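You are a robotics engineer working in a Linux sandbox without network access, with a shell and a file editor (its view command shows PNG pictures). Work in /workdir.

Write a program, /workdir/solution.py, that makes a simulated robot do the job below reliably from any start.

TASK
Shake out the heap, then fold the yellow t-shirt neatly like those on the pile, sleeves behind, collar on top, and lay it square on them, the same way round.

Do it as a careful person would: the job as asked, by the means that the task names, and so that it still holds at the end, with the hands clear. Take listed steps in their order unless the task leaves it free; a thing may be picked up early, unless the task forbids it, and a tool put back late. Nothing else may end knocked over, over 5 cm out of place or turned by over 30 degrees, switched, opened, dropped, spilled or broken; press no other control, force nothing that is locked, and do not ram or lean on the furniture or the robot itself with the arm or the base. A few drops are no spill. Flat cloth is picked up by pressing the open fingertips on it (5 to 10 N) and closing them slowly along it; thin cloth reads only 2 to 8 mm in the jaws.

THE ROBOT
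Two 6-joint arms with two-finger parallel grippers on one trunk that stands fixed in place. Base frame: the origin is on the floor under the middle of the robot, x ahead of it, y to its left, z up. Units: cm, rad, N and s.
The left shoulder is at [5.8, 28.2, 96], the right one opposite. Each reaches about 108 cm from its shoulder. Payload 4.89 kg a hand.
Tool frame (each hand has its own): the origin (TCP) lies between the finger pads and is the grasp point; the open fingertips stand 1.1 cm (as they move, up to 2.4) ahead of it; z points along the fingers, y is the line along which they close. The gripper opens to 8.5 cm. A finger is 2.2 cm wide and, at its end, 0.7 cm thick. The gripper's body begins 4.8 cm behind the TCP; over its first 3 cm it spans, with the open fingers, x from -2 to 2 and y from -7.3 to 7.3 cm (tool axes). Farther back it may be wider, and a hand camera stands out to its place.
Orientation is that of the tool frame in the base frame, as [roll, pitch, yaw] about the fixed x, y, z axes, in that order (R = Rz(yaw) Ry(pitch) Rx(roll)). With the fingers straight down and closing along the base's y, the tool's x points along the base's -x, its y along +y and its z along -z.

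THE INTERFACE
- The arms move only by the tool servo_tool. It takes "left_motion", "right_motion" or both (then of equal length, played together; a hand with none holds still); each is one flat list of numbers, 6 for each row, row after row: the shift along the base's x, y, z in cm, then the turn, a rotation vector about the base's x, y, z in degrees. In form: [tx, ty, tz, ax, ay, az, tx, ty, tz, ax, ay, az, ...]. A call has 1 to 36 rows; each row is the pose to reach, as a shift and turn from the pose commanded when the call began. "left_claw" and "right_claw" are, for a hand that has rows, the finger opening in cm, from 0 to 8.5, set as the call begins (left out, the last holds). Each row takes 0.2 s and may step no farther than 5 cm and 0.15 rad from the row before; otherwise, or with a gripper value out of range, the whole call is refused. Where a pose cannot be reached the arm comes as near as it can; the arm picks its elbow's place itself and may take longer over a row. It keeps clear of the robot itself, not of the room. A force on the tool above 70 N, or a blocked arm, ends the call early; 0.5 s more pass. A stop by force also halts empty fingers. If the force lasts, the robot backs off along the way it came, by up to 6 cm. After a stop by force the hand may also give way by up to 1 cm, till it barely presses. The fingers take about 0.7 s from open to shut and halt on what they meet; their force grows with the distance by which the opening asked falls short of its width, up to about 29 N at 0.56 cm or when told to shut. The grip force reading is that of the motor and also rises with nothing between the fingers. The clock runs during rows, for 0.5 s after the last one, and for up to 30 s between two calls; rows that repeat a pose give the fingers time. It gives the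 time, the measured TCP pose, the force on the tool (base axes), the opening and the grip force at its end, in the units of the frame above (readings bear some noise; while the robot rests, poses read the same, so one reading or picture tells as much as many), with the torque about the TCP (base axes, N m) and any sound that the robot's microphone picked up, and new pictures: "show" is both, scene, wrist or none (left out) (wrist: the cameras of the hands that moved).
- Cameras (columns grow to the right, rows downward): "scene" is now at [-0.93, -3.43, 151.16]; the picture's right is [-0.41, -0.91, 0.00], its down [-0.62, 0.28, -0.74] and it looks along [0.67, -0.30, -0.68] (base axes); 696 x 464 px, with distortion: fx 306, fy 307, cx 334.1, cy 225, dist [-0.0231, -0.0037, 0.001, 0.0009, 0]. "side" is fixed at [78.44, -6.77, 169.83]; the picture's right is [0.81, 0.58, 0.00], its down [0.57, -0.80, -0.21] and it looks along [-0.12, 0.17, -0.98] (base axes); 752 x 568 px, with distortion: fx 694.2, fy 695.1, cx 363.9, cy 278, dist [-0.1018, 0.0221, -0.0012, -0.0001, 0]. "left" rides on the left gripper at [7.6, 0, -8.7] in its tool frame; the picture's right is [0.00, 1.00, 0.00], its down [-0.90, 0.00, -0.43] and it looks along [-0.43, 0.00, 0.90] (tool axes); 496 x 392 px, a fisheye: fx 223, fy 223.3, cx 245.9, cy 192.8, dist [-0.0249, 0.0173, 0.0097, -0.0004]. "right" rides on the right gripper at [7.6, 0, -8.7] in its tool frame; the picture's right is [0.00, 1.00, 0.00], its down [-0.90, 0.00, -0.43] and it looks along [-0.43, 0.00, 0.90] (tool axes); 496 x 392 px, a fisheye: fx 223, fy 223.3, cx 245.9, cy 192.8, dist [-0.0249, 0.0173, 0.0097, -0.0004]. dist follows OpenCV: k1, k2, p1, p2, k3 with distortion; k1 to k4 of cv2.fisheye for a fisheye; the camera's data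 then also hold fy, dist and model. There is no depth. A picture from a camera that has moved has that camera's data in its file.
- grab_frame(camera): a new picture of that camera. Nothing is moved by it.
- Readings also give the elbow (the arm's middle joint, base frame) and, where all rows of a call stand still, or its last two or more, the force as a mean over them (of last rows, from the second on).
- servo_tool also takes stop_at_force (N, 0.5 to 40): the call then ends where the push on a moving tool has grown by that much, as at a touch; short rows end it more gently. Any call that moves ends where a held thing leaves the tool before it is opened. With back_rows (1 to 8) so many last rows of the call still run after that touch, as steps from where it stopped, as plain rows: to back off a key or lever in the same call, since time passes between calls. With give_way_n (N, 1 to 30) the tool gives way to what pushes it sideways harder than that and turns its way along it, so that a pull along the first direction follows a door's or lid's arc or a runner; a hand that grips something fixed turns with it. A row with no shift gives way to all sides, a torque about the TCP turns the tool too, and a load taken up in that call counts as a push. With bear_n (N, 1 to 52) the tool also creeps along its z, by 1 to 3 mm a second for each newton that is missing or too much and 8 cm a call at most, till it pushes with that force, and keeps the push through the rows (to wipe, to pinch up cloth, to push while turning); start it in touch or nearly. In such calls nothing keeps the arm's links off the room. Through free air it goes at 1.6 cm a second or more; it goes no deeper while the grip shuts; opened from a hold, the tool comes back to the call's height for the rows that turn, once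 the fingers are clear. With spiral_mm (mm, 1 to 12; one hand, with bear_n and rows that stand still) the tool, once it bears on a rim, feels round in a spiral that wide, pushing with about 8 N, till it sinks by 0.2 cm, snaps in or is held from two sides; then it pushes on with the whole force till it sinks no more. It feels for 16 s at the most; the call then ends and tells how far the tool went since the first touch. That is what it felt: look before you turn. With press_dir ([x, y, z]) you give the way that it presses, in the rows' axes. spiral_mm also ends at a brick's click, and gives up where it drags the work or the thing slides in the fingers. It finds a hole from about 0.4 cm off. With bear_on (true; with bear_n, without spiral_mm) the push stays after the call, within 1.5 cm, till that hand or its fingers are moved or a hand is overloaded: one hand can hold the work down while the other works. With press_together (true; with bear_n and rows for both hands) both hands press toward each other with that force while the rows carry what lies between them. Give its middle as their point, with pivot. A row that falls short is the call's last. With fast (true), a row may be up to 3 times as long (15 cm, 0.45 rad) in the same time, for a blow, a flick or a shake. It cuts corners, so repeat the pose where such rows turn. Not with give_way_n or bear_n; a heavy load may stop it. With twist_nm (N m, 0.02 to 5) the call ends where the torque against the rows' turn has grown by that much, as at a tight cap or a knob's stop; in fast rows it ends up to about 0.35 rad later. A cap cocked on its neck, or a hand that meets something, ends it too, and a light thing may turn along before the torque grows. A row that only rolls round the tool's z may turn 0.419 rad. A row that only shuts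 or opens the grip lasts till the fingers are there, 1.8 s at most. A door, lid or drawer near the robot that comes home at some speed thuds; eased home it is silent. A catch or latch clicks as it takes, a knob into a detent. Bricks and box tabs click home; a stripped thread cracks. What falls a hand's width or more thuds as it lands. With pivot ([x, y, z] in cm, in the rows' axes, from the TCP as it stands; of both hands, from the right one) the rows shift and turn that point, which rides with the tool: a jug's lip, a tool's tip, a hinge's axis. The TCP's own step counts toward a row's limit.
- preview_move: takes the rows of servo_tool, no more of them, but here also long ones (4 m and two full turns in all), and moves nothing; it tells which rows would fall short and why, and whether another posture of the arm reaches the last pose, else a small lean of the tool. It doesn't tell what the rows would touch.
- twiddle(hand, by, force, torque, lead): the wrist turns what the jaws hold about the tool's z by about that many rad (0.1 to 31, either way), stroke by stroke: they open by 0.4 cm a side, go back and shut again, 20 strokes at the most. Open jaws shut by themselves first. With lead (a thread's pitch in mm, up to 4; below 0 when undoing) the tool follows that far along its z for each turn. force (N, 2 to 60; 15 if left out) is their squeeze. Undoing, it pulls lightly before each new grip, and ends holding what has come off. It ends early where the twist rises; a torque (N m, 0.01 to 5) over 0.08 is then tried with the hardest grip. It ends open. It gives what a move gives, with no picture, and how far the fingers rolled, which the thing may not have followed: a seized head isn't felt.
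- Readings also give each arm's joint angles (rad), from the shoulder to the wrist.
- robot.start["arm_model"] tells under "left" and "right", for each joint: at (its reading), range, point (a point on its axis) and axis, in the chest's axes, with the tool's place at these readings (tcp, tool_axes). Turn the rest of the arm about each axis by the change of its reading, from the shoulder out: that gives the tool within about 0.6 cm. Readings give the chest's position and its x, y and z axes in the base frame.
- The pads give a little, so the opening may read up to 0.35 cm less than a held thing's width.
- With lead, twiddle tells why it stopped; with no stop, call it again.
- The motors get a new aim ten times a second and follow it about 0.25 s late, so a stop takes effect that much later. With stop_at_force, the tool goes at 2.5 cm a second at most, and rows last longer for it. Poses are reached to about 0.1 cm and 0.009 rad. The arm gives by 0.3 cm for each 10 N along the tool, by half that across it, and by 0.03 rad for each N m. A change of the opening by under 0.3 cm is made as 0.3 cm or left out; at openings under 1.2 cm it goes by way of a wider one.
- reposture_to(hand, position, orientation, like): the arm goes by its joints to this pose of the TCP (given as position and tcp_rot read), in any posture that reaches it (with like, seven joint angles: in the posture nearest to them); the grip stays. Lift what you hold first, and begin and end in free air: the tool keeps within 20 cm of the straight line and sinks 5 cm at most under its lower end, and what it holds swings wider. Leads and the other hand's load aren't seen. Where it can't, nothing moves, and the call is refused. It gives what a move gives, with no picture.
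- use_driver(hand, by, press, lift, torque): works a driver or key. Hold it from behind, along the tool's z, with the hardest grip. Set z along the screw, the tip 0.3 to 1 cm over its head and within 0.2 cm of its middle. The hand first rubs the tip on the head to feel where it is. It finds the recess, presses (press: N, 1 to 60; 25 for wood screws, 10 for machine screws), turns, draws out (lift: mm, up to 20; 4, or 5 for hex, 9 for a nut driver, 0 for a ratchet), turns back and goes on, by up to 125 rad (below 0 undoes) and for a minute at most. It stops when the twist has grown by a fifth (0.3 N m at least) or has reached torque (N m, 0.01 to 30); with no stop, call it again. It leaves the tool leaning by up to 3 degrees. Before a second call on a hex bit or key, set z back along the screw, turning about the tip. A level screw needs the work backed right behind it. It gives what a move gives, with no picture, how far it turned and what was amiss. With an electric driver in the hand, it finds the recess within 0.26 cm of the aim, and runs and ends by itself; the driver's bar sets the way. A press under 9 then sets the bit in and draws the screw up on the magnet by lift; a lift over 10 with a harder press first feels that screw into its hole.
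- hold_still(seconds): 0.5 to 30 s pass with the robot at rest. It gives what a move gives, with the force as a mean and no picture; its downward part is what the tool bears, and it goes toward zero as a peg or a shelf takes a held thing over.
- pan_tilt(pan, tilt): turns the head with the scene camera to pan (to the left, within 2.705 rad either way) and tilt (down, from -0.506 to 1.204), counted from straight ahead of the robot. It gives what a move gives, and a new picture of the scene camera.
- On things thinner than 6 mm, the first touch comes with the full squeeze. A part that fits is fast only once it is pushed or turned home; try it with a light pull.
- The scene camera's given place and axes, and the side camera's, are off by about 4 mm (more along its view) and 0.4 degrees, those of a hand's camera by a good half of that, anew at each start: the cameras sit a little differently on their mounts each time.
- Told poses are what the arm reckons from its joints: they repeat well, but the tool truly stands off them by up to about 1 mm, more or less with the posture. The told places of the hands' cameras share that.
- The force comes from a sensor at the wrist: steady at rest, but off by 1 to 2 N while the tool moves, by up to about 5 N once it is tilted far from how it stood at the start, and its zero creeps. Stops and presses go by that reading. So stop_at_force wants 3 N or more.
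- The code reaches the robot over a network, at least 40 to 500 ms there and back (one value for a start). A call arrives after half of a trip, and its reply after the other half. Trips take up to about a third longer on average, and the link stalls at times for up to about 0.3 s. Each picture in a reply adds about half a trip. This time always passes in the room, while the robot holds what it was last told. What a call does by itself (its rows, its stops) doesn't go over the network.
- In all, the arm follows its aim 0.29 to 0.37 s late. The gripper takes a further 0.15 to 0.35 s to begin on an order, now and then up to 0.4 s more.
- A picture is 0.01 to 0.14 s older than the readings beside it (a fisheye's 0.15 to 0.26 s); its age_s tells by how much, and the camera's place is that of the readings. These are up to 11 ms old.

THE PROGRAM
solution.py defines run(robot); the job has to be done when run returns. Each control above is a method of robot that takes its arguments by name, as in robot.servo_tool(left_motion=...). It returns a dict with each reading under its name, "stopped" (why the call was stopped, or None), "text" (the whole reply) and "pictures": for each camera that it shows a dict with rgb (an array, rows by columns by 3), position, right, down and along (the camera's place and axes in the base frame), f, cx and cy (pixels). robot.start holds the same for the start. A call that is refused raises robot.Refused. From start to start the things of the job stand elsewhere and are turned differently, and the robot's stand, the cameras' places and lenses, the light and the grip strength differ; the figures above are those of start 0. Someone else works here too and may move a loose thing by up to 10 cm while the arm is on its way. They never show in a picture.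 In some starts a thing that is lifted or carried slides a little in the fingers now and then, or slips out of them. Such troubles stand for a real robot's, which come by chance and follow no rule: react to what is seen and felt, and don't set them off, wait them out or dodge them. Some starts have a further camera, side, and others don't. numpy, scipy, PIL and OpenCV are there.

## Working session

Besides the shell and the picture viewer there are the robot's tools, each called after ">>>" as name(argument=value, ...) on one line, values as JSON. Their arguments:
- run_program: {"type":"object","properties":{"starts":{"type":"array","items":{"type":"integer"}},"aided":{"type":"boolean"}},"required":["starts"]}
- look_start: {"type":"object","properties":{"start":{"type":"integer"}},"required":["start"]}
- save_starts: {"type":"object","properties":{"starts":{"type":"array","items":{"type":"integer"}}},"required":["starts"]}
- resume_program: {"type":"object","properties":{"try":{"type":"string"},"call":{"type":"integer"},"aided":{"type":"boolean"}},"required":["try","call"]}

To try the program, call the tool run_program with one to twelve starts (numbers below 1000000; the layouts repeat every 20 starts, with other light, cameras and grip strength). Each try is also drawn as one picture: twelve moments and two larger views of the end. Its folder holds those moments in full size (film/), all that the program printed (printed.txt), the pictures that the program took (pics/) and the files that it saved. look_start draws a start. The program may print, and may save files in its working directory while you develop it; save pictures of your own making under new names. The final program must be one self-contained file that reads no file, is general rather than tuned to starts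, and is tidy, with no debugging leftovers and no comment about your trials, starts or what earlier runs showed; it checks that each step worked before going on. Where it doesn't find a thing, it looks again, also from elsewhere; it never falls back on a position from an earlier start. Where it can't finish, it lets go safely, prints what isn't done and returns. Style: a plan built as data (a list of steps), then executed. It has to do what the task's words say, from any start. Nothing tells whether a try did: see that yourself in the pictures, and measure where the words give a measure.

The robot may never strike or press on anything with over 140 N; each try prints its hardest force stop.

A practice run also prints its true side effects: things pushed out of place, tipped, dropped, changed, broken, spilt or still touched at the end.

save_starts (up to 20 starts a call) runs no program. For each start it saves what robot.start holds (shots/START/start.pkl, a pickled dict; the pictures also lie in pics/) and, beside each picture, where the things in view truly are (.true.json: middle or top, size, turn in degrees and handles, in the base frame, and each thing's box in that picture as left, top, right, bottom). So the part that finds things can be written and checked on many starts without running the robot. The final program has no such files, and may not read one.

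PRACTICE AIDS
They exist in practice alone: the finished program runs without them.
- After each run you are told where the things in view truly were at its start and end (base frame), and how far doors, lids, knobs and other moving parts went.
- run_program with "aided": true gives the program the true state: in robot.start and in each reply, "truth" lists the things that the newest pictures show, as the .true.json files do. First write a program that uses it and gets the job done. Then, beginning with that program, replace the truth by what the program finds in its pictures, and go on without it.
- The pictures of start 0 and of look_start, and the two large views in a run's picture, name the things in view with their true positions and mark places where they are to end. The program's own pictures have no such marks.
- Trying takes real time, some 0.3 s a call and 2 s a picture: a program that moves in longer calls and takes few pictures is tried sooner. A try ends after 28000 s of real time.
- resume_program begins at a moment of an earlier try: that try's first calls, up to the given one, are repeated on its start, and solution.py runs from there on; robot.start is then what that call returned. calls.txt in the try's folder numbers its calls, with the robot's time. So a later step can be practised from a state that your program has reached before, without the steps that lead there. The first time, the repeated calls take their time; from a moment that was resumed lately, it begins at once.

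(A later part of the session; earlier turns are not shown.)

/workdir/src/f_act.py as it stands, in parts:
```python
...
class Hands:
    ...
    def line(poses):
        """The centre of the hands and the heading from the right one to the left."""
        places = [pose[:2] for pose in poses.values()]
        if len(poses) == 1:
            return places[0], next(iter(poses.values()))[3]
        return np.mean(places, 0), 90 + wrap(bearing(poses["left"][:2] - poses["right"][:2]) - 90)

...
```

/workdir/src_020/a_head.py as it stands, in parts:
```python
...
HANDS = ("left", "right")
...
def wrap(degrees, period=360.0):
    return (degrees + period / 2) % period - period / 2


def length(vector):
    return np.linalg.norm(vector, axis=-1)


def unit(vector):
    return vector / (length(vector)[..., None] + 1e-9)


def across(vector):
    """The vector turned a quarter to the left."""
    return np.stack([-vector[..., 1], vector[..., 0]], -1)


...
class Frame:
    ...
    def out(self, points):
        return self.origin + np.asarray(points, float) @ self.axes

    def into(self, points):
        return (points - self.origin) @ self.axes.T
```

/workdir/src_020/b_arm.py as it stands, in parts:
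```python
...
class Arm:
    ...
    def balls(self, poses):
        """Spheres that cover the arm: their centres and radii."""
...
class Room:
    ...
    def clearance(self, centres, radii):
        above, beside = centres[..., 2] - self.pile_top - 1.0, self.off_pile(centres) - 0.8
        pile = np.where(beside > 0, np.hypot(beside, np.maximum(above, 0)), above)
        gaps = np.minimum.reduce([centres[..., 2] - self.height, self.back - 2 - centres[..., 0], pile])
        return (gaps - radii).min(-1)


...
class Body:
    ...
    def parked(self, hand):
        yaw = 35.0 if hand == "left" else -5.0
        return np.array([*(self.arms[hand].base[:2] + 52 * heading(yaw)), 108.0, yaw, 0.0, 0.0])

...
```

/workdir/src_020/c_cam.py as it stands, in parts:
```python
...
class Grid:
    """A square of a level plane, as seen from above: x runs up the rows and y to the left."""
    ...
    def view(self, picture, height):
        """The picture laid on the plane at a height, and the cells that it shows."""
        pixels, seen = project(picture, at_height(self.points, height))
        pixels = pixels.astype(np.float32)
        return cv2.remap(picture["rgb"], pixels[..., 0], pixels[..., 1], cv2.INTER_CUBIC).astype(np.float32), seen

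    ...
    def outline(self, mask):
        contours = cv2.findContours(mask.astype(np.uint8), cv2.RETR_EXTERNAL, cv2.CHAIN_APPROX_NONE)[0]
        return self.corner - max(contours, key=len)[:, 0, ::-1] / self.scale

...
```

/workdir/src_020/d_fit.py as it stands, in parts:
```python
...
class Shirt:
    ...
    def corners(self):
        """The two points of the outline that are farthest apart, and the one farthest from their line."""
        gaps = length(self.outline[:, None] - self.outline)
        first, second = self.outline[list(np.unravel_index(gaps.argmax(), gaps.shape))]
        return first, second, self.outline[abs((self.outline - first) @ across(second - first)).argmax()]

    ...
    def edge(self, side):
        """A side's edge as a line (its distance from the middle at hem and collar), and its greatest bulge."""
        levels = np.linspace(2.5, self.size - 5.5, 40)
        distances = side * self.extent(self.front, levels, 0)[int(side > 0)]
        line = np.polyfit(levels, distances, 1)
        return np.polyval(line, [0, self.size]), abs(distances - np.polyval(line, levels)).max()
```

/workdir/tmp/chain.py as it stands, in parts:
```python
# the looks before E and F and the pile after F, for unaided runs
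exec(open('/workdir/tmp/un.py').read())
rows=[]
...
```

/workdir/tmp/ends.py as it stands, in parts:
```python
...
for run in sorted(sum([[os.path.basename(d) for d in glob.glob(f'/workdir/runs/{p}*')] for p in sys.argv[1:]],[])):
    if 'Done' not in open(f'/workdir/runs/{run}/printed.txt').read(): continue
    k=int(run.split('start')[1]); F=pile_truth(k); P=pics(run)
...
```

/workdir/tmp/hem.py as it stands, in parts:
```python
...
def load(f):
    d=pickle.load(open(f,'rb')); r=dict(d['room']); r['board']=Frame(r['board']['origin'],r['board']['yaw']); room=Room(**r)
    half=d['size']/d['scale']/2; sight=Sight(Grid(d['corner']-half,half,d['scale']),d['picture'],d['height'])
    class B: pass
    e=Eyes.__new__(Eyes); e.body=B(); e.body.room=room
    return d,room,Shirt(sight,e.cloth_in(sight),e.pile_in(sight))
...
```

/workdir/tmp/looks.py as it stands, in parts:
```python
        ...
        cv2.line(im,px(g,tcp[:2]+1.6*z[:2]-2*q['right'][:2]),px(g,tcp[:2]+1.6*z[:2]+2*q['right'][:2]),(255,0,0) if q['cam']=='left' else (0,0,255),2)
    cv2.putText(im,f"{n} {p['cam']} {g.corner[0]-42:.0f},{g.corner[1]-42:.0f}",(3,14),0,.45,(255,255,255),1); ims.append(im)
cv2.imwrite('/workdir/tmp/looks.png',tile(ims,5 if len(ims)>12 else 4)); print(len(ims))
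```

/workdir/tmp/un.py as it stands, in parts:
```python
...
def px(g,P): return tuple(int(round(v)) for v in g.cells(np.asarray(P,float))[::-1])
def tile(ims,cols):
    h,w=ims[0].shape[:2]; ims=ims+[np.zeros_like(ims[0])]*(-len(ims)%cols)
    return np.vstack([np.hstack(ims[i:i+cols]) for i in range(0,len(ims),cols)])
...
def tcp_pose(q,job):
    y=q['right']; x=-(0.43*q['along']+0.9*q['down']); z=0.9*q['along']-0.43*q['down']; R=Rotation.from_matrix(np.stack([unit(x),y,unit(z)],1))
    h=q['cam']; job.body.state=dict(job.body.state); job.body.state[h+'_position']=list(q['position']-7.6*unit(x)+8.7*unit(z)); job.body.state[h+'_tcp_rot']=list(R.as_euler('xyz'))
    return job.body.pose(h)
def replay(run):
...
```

View /workdir/tmp/a.png

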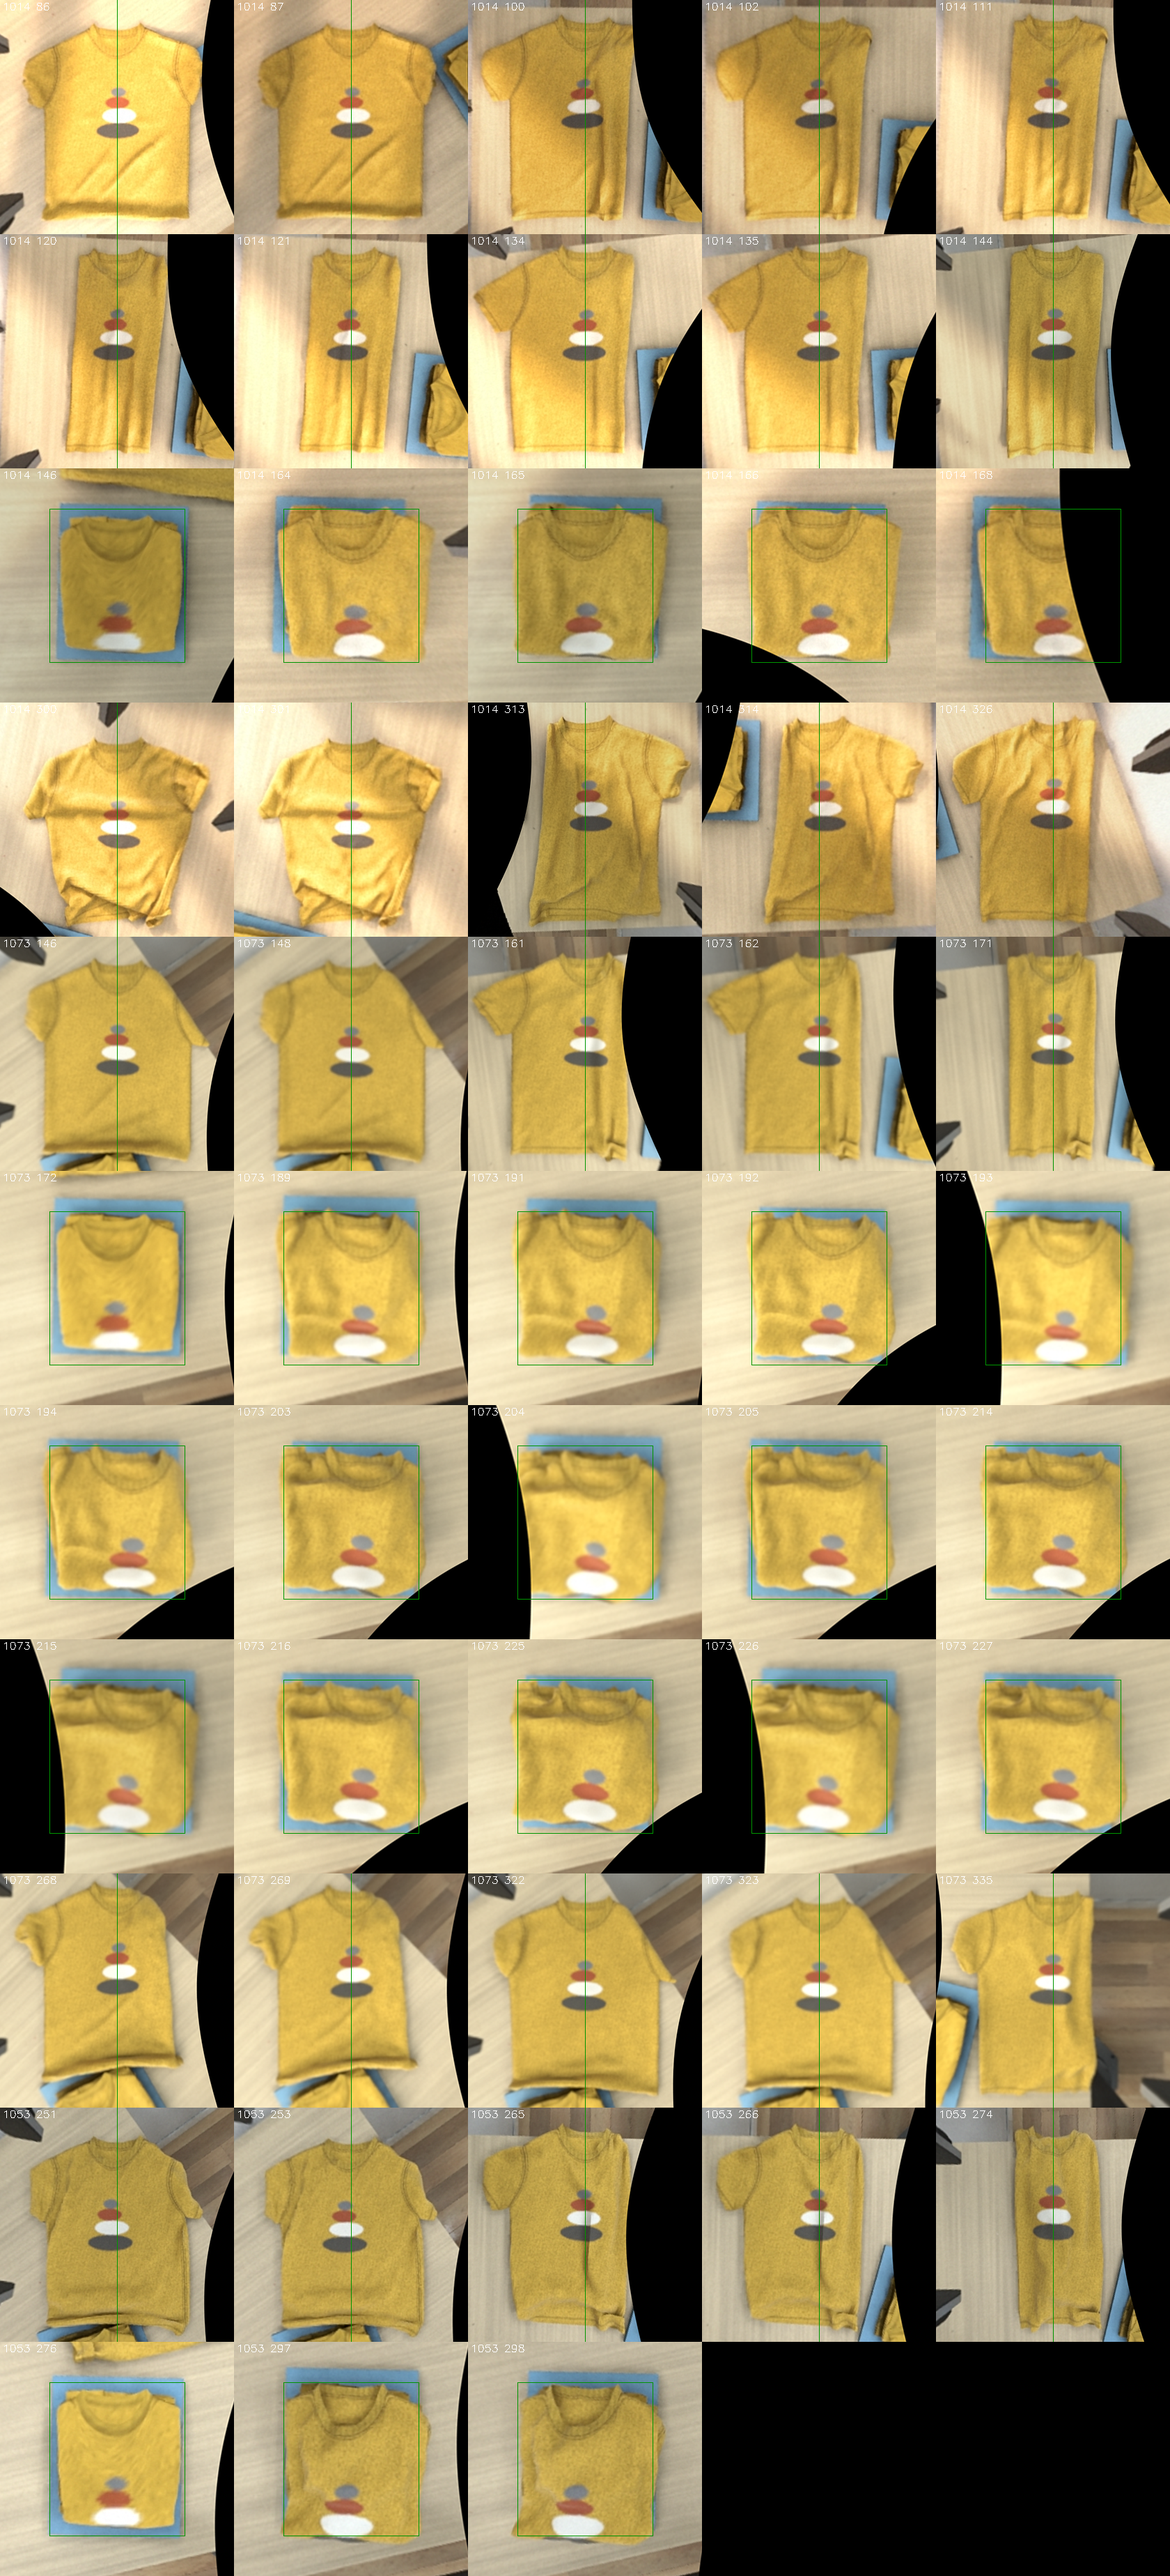

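```bash
cd /workdir && cat runs/019_start1010/printed.txt; sed -n '222,236p' runs/020_start1014/calls.txt | cut -c1-200; cat > tmp/dst.py <<'EOF'
exec(open('/workdir/tmp/un.py').read())
for run in sys.argv[1:]:
    job,P,get,shirt=replay(run); k=int(run.split('start')[1])
    ns=sorted({p['n'] for p in P if p['n']>30}); last=None; pend=None
    for n in ns:
        T={c:tcp_pose(get(n,c),job) for c in HANDS}
        if all(get(n,c)['position'][2]<103 for c in HANDS):
            if pend and pend[3]: print(pend[0],'=>',pend[3])
            pend=None
            if last is not None:
                s=last; q={c:s.front.into(T[c][:2]+1.6*np.sin(np.radians(length(T[c][4:])))*unit(T[c][4:])) for c in HANDS}
                if abs(q['left'][1]-q['right'][1])>25:
                    hs=sorted(HANDS,key=lambda c:q[c][1]); side=int(np.sign(q['left'][0]))
                    kind='E' if s.edge(-side)[1]<1.3 and s.edge(-side)[0].max()<14 else 'D'
                    pend=[f"{k} {n} {kind} side{side:+d} at {s.front.out([0,23.5]).round()} yaw {s.front.yaw:.0f} "+' '.join(f"{c[0]}({side*q[c][0]:.1f},{q[c][1]-(s.size if i else 0):.1f}) tw{side*wrap(T[c][3]-s.front.yaw,180):.0f} l{length(T[c][4:]):.0f}" for i,c in enumerate(hs)),side,None,None]
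            last=None; continue
        for cam in HANDS:
            if get(n,cam)['position'][2]<103 or length(T[cam][:2]-job.body.parked(cam)[:2])<1.5: continue
            try: s=shirt(n,cam)
            except Exception: s=None
            last=s if s is not None and s.front else None
            if pend and last: pend[3]=[np.round(x,1).tolist() for x in s.edge(pend[1])]
    if pend and pend[3]: print(pend[0],'=>',pend[3])
EOF
(python3 tmp/dst.py $(ls runs | grep ^019_) > tmp/d0.txt 2>&1 & python3 tmp/dst.py $(ls runs | grep ^020_) > tmp/d1.txt 2>&1; wait); cat tmp/d0.txt tmp/d1.txt | sort -k3,3 -s
```

```text
12 s: shake out the heap
50 s: spread the shirt
95 s: lay it flat, face up
150 s: fold one side and its sleeve behind
196 s: fold the other side behind
225 s: fold it in half onto the pile
Setback: the shirt does not lie neatly on the pile
302 s: lay it flat, face up
349 s: lay it flat, face up
395 s: lay it flat, face up
442 s: fold one side and its sleeve behind
488 s: fold one side and its sleeve behind
539 s: fold the other side behind
569 s: fold it in half onto the pile
Done: the shirt lies folded on the pile
222 693.0 s servo_tool
223 699.8 s servo_tool
224 705.3 s servo_tool
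225 708.5 s servo_tool
226 710.7 s servo_tool
227 715.8 s servo_tool
228 717.1 s servo_tool
229 718.2 s servo_tool
230 721.3 s servo_tool
231 725.7 s servo_tool
232 727.1 s servo_tool
233 728.3 s servo_tool
234 735.0 s servo_tool
235 739.8 s servo_tool
236 741.9 s servo_tool
1000 59 D side+1 at [57. 50.] yaw -31 l(9.7,2.3) tw0 l0 r(9.6,-5.5) tw23 l35 => [[8.8, 11.7], 0.4]
1001 59 D side+1 at [77. 34.] yaw -51 l(9.6,2.2) tw0 l0 r(9.4,-5.2) tw23 l21 => [[9.5, 10.3], 0.2]
1006 58 D side+1 at [61. 43.] yaw -38 l(9.6,2.4) tw-0 l0 r(9.5,-5.6) tw-1 l6 => [[10.1, 10.8], 0.3]
1008 91 D side+1 at [80. 17.] yaw -92 l(9.7,2.1) tw0 l0 r(9.5,-5.3) tw-0 l0 => [[9.4, 9.8], 0.4]
1010 60 D side+1 at [82. 31.] yaw -75 l(9.6,2.3) tw0 l0 r(9.6,-5.4) tw0 l0 => [[8.8, 9.9], 0.6]
1010 156 D side-1 at [80. 17.] yaw -80 l(9.3,4.1) tw-0 l0 r(9.6,-3.9) tw15 l26 => [[6.8, 13.9], 0.4]
1012 58 D side+1 at [64. 37.] yaw -46 l(9.6,2.5) tw-0 l0 r(9.6,-6.1) tw-0 l0 => [[9.1, 10.6], 0.3]
1015 57 D side-1 at [79. 14.] yaw 97 r(9.5,3.3) tw0 l0 l(9.7,-5.5) tw-0 l0 => [[7.4, 11.5], 0.4]
1016 59 D side+1 at [81. 16.] yaw -90 l(9.9,2.1) tw0 l0 r(9.5,-5.6) tw1 l0 => [[9.6, 10.5], 0.3]
1018 60 D side+1 at [82. 24.] yaw -84 l(9.6,1.7) tw0 l0 r(9.6,-5.4) tw0 l0 => [[9.7, 10.7], 0.2]
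1033 57 D side+1 at [71. 39.] yaw -42 r(9.5,3.2) tw-60 l25 l(7.7,-5.9) tw-0 l0 => [[9.5, 7.7], 1.2]
1033 146 D side+1 at [80. 48.] yaw 12 r(9.6,1.9) tw0 l13 l(8.8,-6.4) tw0 l25 => [[11.0, 9.2], 0.6]
1033 172 D side+1 at [59. 42.] yaw 28 r(9.6,2.4) tw-0 l0 l(9.6,-5.1) tw0 l0 => [[9.1, 7.9], 0.7]
1033 248 D side+1 at [71. 39.] yaw -44 r(9.5,5.4) tw-60 l25 l(7.7,-5.8) tw0 l0 => [[10.6, 7.8], 3.1]
1003 58 D side+1 at [78. 34.] yaw -68 l(9.6,2.2) tw0 l0 r(9.8,-5.4) tw0 l0 => [[9.4, 10.4], 0.3]
1004 92 D side+1 at [63. 33.] yaw -31 l(9.5,2.0) tw0 l0 r(9.6,-5.2) tw-0 l0 => [[9.1, 9.8], 0.3]
1005 333 D side-1 at [79. 15.] yaw -92 l(9.7,1.9) tw0 l0 r(9.8,-5.6) tw-0 l3 => [[9.6, 10.0], 0.4]
1007 90 D side+1 at [66. 37.] yaw -44 l(9.7,2.4) tw0 l0 r(9.7,-5.4) tw0 l0 => [[9.6, 10.1], 0.2]
1009 90 D side+1 at [80. 15.] yaw -91 l(9.6,2.0) tw0 l0 r(9.7,-5.3) tw0 l0 => [[9.7, 10.0], 0.3]
1011 56 D side+1 at [62. 38.] yaw -44 l(9.7,2.3) tw0 l0 r(9.8,-5.3) tw0 l0 => [[9.4, 10.8], 0.3]
1014 88 D side+1 at [59. 55.] yaw -35 l(9.6,2.2) tw-0 l0 r(9.7,-4.9) tw-53 l35 => [[8.5, 11.8], 1.0]
1014 302 D side-1 at [62. 59.] yaw 102 r(9.3,1.6) tw-0 l13 l(9.8,-5.0) tw-0 l0 => [[12.8, 7.9], 0.5]
1017 93 D side-1 at [78. 12.] yaw -82 l(9.5,2.4) tw-0 l0 r(9.9,-5.2) tw-0 l11 => [[9.1, 8.9], 0.3]
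1019 57 D side+1 at [69. 36.] yaw -43 l(9.6,2.3) tw-0 l0 r(9.6,-5.3) tw0 l11 => [[9.8, 10.9], 0.4]
1022 90 D side-1 at [78. 15.] yaw -84 l(9.5,2.2) tw-0 l0 r(10.0,-4.9) tw-0 l16 => [[7.9, 9.5], 0.4]
1053 254 D side+1 at [70. 38.] yaw -36 l(9.8,1.9) tw0 l0 r(8.8,-5.3) tw15 l31 => [[9.2, 10.7], 0.9]
1073 149 D side+1 at [71. 39.] yaw -35 l(9.6,2.0) tw-0 l0 r(9.4,-5.5) tw23 l27 => [[9.7, 9.7], 0.3]
1073 324 D side+1 at [70. 39.] yaw -34 r(9.4,2.3) tw-16 l40 l(9.6,-5.1) tw-0 l0 => [[9.8, 8.9], 0.8]
1000 75 E side-1 at [76.  7.] yaw -88 l(11.2,2.8) tw0 l0 r(9.7,-4.9) tw0 l0 => [[10.3, 9.6], 0.2]
1001 75 E side-1 at [76.  9.] yaw -90 l(10.5,2.6) tw-0 l0 r(10.5,-4.6) tw-0 l0 => [[9.5, 9.3], 0.3]
1006 74 E side-1 at [80. 12.] yaw -89 l(10.1,2.8) tw-0 l0 r(10.2,-5.2) tw-0 l3 => [[9.0, 10.1], 0.4]
1008 106 E side-1 at [74. 19.] yaw -81 l(10.8,2.7) tw-0 l0 r(10.5,-5.4) tw-0 l11 => [[10.4, 9.5], 0.3]
1010 76 E side-1 at [78. 18.] yaw -88 l(11.2,2.9) tw-0 l0 r(10.5,-5.5) tw-0 l7 => [[10.9, 10.3], 0.3]
1010 170 E side+1 at [86. 19.] yaw -89 l(9.7,3.6) tw0 l0 r(9.7,-6.7) tw0 l0 => [[12.1, 9.6], 0.3]
1010 183 E side-1 at [78. 16.] yaw -90 l(8.8,3.5) tw-0 l0 r(10.6,-5.0) tw-0 l7 => [[9.0, 10.5], 0.3]
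1012 74 E side-1 at [78. 10.] yaw -80 l(10.9,2.4) tw0 l0 r(10.2,-4.9) tw1 l11 => [[10.3, 9.2], 0.2]
1015 73 E side+1 at [67. 12.] yaw 79 r(12.2,2.8) tw0 l0 l(9.9,-4.6) tw0 l0 => [[10.3, 9.4], 0.3]
1016 75 E side-1 at [78. 15.] yaw -88 l(10.6,2.6) tw-0 l0 r(10.4,-5.2) tw-0 l3 => [[9.6, 10.4], 0.3]
1018 76 E side-1 at [78. 22.] yaw -81 l(10.5,2.9) tw-0 l0 r(10.2,-4.9) tw7 l32 => [[9.6, 9.7], 0.2]
1033 158 E side-1 at [66. 31.] yaw 6 r(9.5,3.4) tw-0 l0 l(9.7,-5.5) tw0 l0 => [[7.6, 11.5], 3.8]
1003 74 E side-1 at [76.  9.] yaw -81 l(10.7,3.0) tw-0 l0 r(10.3,-4.6) tw-0 l0 => [[10.0, 9.8], 0.3]
1004 107 E side-1 at [72. -2.] yaw -81 l(11.0,2.9) tw-0 l0 r(10.6,-5.5) tw0 l0 => [[10.2, 13.7], 5.0]
1007 105 E side-1 at [74.  1.] yaw -83 l(10.5,2.1) tw-0 l0 r(10.2,-5.4) tw0 l0 => [[8.6, 10.4], 0.4]
1009 105 E side-1 at [74.  7.] yaw -89 l(10.5,2.6) tw0 l0 r(10.2,-5.4) tw1 l0 => [[8.8, 9.6], 0.3]
1011 72 E side-1 at [75.  3.] yaw -81 l(10.7,2.9) tw0 l0 r(10.0,-4.8) tw0 l0 => [[10.8, 9.4], 0.3]
1014 103 E side-1 at [76.  7.] yaw -90 l(11.4,2.0) tw-0 l0 r(10.1,-4.7) tw-0 l0 => [[12.2, 9.2], 0.3]
1014 112 E side+1 at [76.  8.] yaw -88 l(7.0,2.1) tw0 l0 r(10.4,-5.0) tw-0 l0 => [[7.3, 12.3], 0.3]
1014 122 E side+1 at [76.  8.] yaw -88 l(6.6,2.0) tw0 l0 r(9.5,-4.9) tw0 l0 => [[8.5, 11.7], 0.5]
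1014 136 E side-1 at [73.  6.] yaw -97 l(11.3,2.3) tw-0 l0 r(9.9,-4.9) tw-0 l0 => [[11.3, 9.8], 0.2]
1014 315 E side+1 at [75.  6.] yaw 88 r(9.5,3.5) tw-1 l0 l(9.8,-4.8) tw-0 l0 => [[7.8, 9.9], 0.3]
1017 108 E side+1 at [81.  9.] yaw -83 l(10.9,2.9) tw0 l0 r(10.7,-5.3) tw0 l0 => [[10.5, 10.3], 0.5]
1019 73 E side-1 at [71. -0.] yaw -95 l(10.5,2.7) tw0 l0 r(9.9,-4.7) tw-0 l0 => [[10.2, 9.9], 0.3]
1022 105 E side+1 at [82. 11.] yaw -84 l(11.8,3.7) tw0 l0 r(10.5,-5.5) tw0 l0 => [[11.2, 10.7], 0.3]
1053 267 E side-1 at [70. 41.] yaw -89 l(10.9,3.2) tw0 l0 r(10.2,-4.8) tw1 l32 => [[8.1, 9.3], 0.6]
1073 163 E side-1 at [70. 43.] yaw -97 l(10.6,2.6) tw0 l1 r(10.6,-5.4) tw0 l20 => [[10.3, 10.5], 0.3]
```

```bash
cd /workdir && sed -n '214,222p' runs/020_start1014/calls.txt; ls runs/020_start1014/ runs/020_start1014/film; cat > tmp/blk.py <<'EOF'
exec(open('/workdir/tmp/un.py').read())
job,P,get,shirt=replay('020_start1014'); r=job.room
print(r.front,r.back,r.right,r.left,r.board.origin,r.board.yaw,r.board_size,r.pile_top)
for n in sorted({p['n'] for p in P if 254<p['n']<263}):
    T={c:tcp_pose(get(n,c),job) for c in HANDS}
    print(n,{c:t.round(1).tolist() for c,t in T.items()})
    for c in HANDS:
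        for dz in (0,-9):
            q=T[c]+[0,0,dz,0,0,0]; C,R=job.body.arms[c].balls(q); g=np.array([r.clearance(C[i:i+1],R[i:i+1]) for i in range(len(R))])
            if n==257: print(c,dz,'gap',g.min().round(1),g.argmin(),C[g.argmin()].round(1), g[11:23].round(1))
EOF
python3 tmp/blk.py
```

```text
214 672.0 s servo_tool
215 678.4 s servo_tool
216 680.1 s servo_tool
217 681.0 s servo_tool
218 682.2 s servo_tool
219 687.1 s servo_tool
220 690.5 s servo_tool
221 691.9 s servo_tool
222 693.0 s servo_tool
runs/020_start1014/:
calls.txt
film
film.png
pics
printed.txt
solution.py

runs/020_start1014/film:
00_0s.png
01_29s.png
02_80s.png
03_115s.png
04_152s.png
05_191s.png
06_301s.png
07_373s.png
08_469s.png
09_582s.png
10_814s.png
11_910s.png
22.223311747400466 103.74219971172164 -20.49189796750023 128.52698999682093 [46.98275573 19.76754601] -3.621490478515625 [23.51623786 28.51888796] 78.8
255 {'left': [54.5, 65.1, 99.9, 16.8, -0.2, 0.3], 'right': [57.9, -46.5, 108.0, -5.1, 0.1, -0.2]}
256 {'left': [58.1, 64.9, 113.9, 15.6, 0.1, -0.4], 'right': [57.9, -46.6, 108.0, -5.1, 0.1, 0.2]}
257 {'left': [44.0, 75.9, 85.8, -34.3, 0.1, 0.2], 'right': [74.7, 37.8, 85.6, 59.3, 25.0, 40.8]}
left 0 gap 11.8 32 [43.1 74.6 86.7] [57.3 55.  51.1 47.3 43.4 39.5 35.6 31.7 31.8 32.  31.7 32. ]
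left -9 gap 2.8 32 [43.1 74.6 77.7] [54.5 51.3 46.6 41.8 37.  32.2 27.5 22.7 22.8 23.  22.7 23. ]
right 0 gap 5.4 28 [68.2 27.  86.2] [24.4 24.6 22.5 19.3 16.4 13.8 12.1 11.8 12.6 10.8  8.9 14.2]
right -9 gap -0.1 21 [58.9 17.4 84.3] [18.  17.9 16.2 13.2  9.5  6.1  3.9  4.5  5.7  2.1 -0.1  5.2]
261 {'left': [64.2, 58.1, 109.8, 15.2, 0.0, 0.0], 'right': [57.9, -46.5, 108.1, -5.1, 0.1, 0.1]}
```

```bash
cd /workdir && sed -i 's/^    cv2.putText(im,f"{n} {p/    if not nxt and len(sys.argv)>4: continue\n&/' tmp/looks.py && python3 tmp/looks.py 020_start1053 4 252 only
```

```text
16
```

View /workdir/tmp/looks.png

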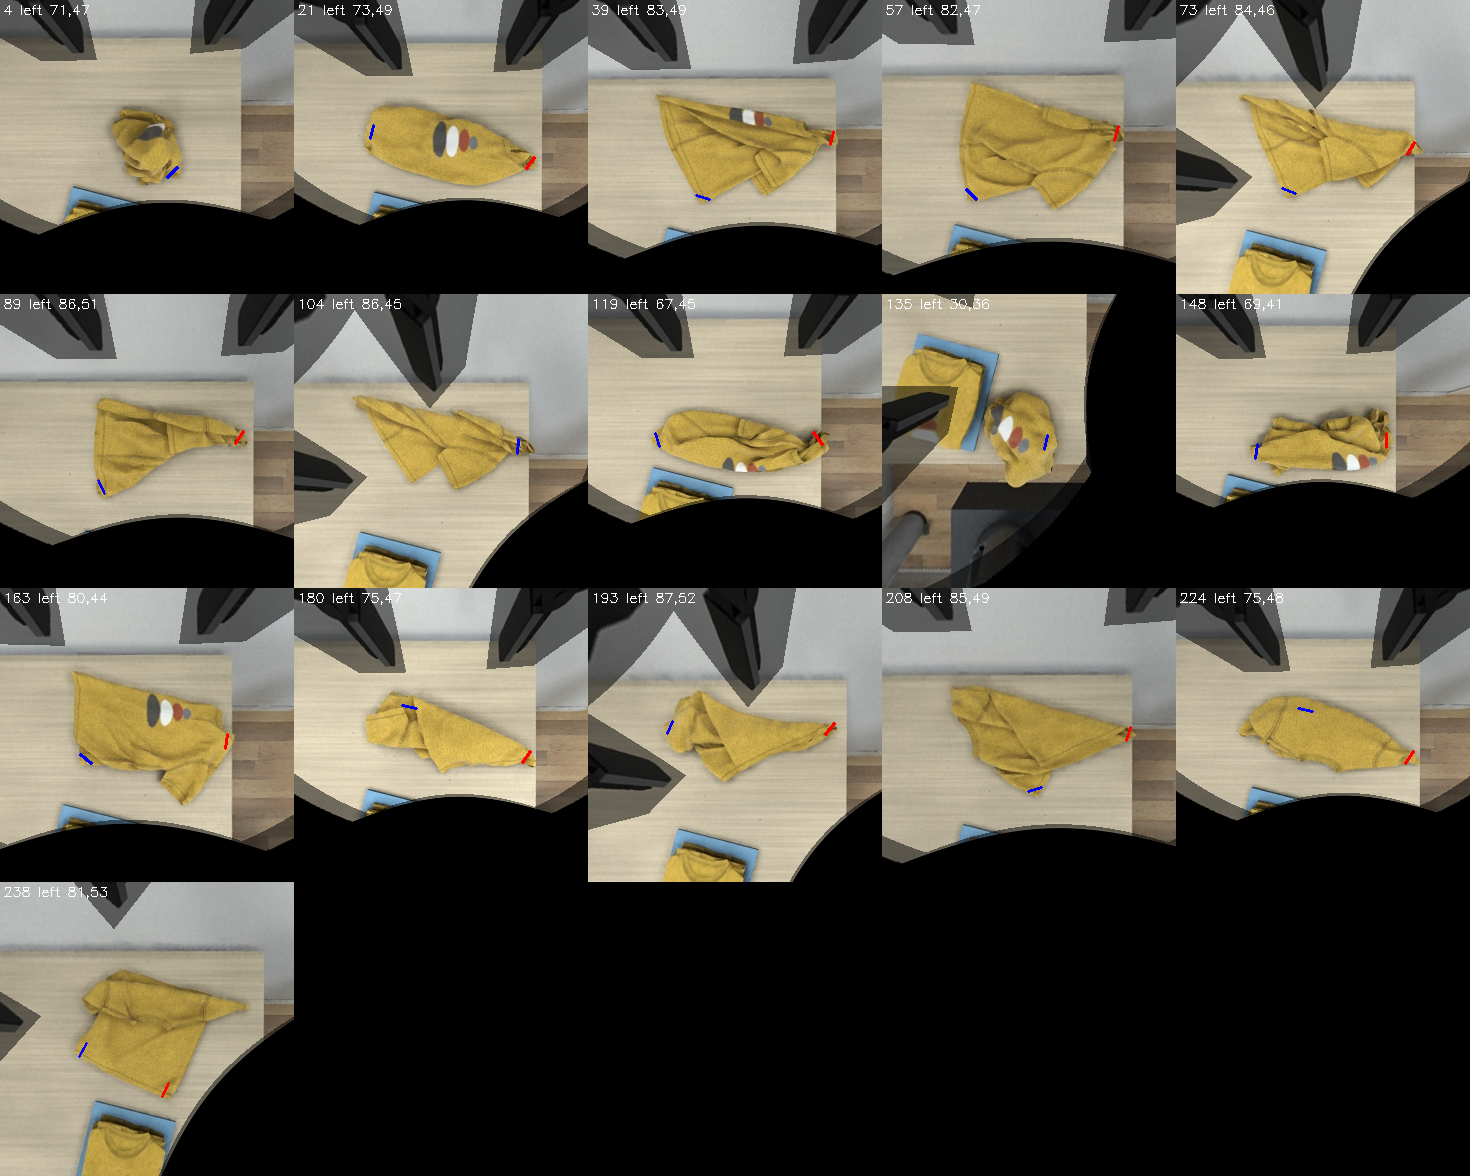

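```bash
cd /workdir && cat > tmp/notch.py <<'EOF'
exec(open('/workdir/tmp/un.py').read())
def sleeves(self):
    first, second, _ = self.corners()
    hull = np.sort(cv2.convexHull(self.outline.astype(np.float32), returnPoints=False), 0)
    best=None
    for a,b in zip(hull[:,0],np.roll(hull[:,0],-1)):
        bay=np.roll(self.outline,-a,0)[:(b-a)%len(self.outline)+1]
        depths=abs((bay-bay[0])@unit(across(bay[-1]-bay[0])))
        pit=bay[depths.argmax()]
        near,far=sorted(bay[[0,-1]],key=lambda p:length(p-pit))
        if depths.max()>3.0 and length(near-pit)<13 and length(near-[first,second]).min()>13 and (best is None or depths.max()>best[0]): best=depths.max(),pit,near,far
    if best is None: return None
    d,pit,near,far=best
    beyond=self.outline[(length(self.outline-near)<11)]
    cuff=beyond[((beyond-self.centre)@unit(unit(near-pit)+0.7*unit(near-far))).argmax()]
    return cuff,max((first,second),key=lambda e:(e-near)@unit(near-far)),pit,d
ims=[]
for run in sys.argv[2:]:
    job,P,get,shirt=replay(run); k=int(run.split('start')[1])
    steps=[l.split(': ')[1].strip() for l in open(f'/workdir/runs/{run}/printed.txt') if ' s: ' in l]
    ns=sorted({p['n'] for p in P}); hov=[n for n in ns if n>3 and any(get(n,c)['position'][2]<103 for c in HANDS)]
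    for i,n in enumerate(hov[:len(steps)]):
        if not (steps[i].startswith('spread') and steps[i-1].startswith('spread')): continue
        m=ns[ns.index(n)-1]
        try: s=shirt(m,'left')
        except Exception: continue
        g=Grid(s.centre,36,2.3); im=g.view(s.sight.picture,74.5)[0].clip(0,255).astype(np.uint8)[...,::-1].copy()
        for c in HANDS: cv2.circle(im,px(g,tcp_pose(get(n,c),job)[:2]),3,(255,0,0),-1)
        r=sleeves(s)
        if r: cv2.line(im,px(g,r[0]),px(g,r[1]),(0,0,255),1); cv2.circle(im,px(g,r[2]),2,(0,160,0),-1)
        cv2.putText(im,f"{k} {m} >{steps[i+1][:3] if i+1<len(steps) else ''}",(2,11),0,.4,(0,0,0),1); ims.append(im)
pickle.dump(ims,open(sys.argv[1],'wb'))
EOF
(python3 tmp/notch.py tmp/a0.pkl $(ls runs | grep ^019_) 020_start1053 020_start1004 020_start1007 & python3 tmp/notch.py tmp/a1.pkl $(ls runs | grep ^020_ | grep -v '1053\|1004\|1007'); wait); python3 -c "
exec(open('/workdir/tmp/un.py').read())
ims=pickle.load(open('/workdir/tmp/a0.pkl','rb'))+pickle.load(open('/workdir/tmp/a1.pkl','rb')); cv2.imwrite('/workdir/tmp/a.png',tile(ims,9)); print(len(ims))"
```

```text
44
```

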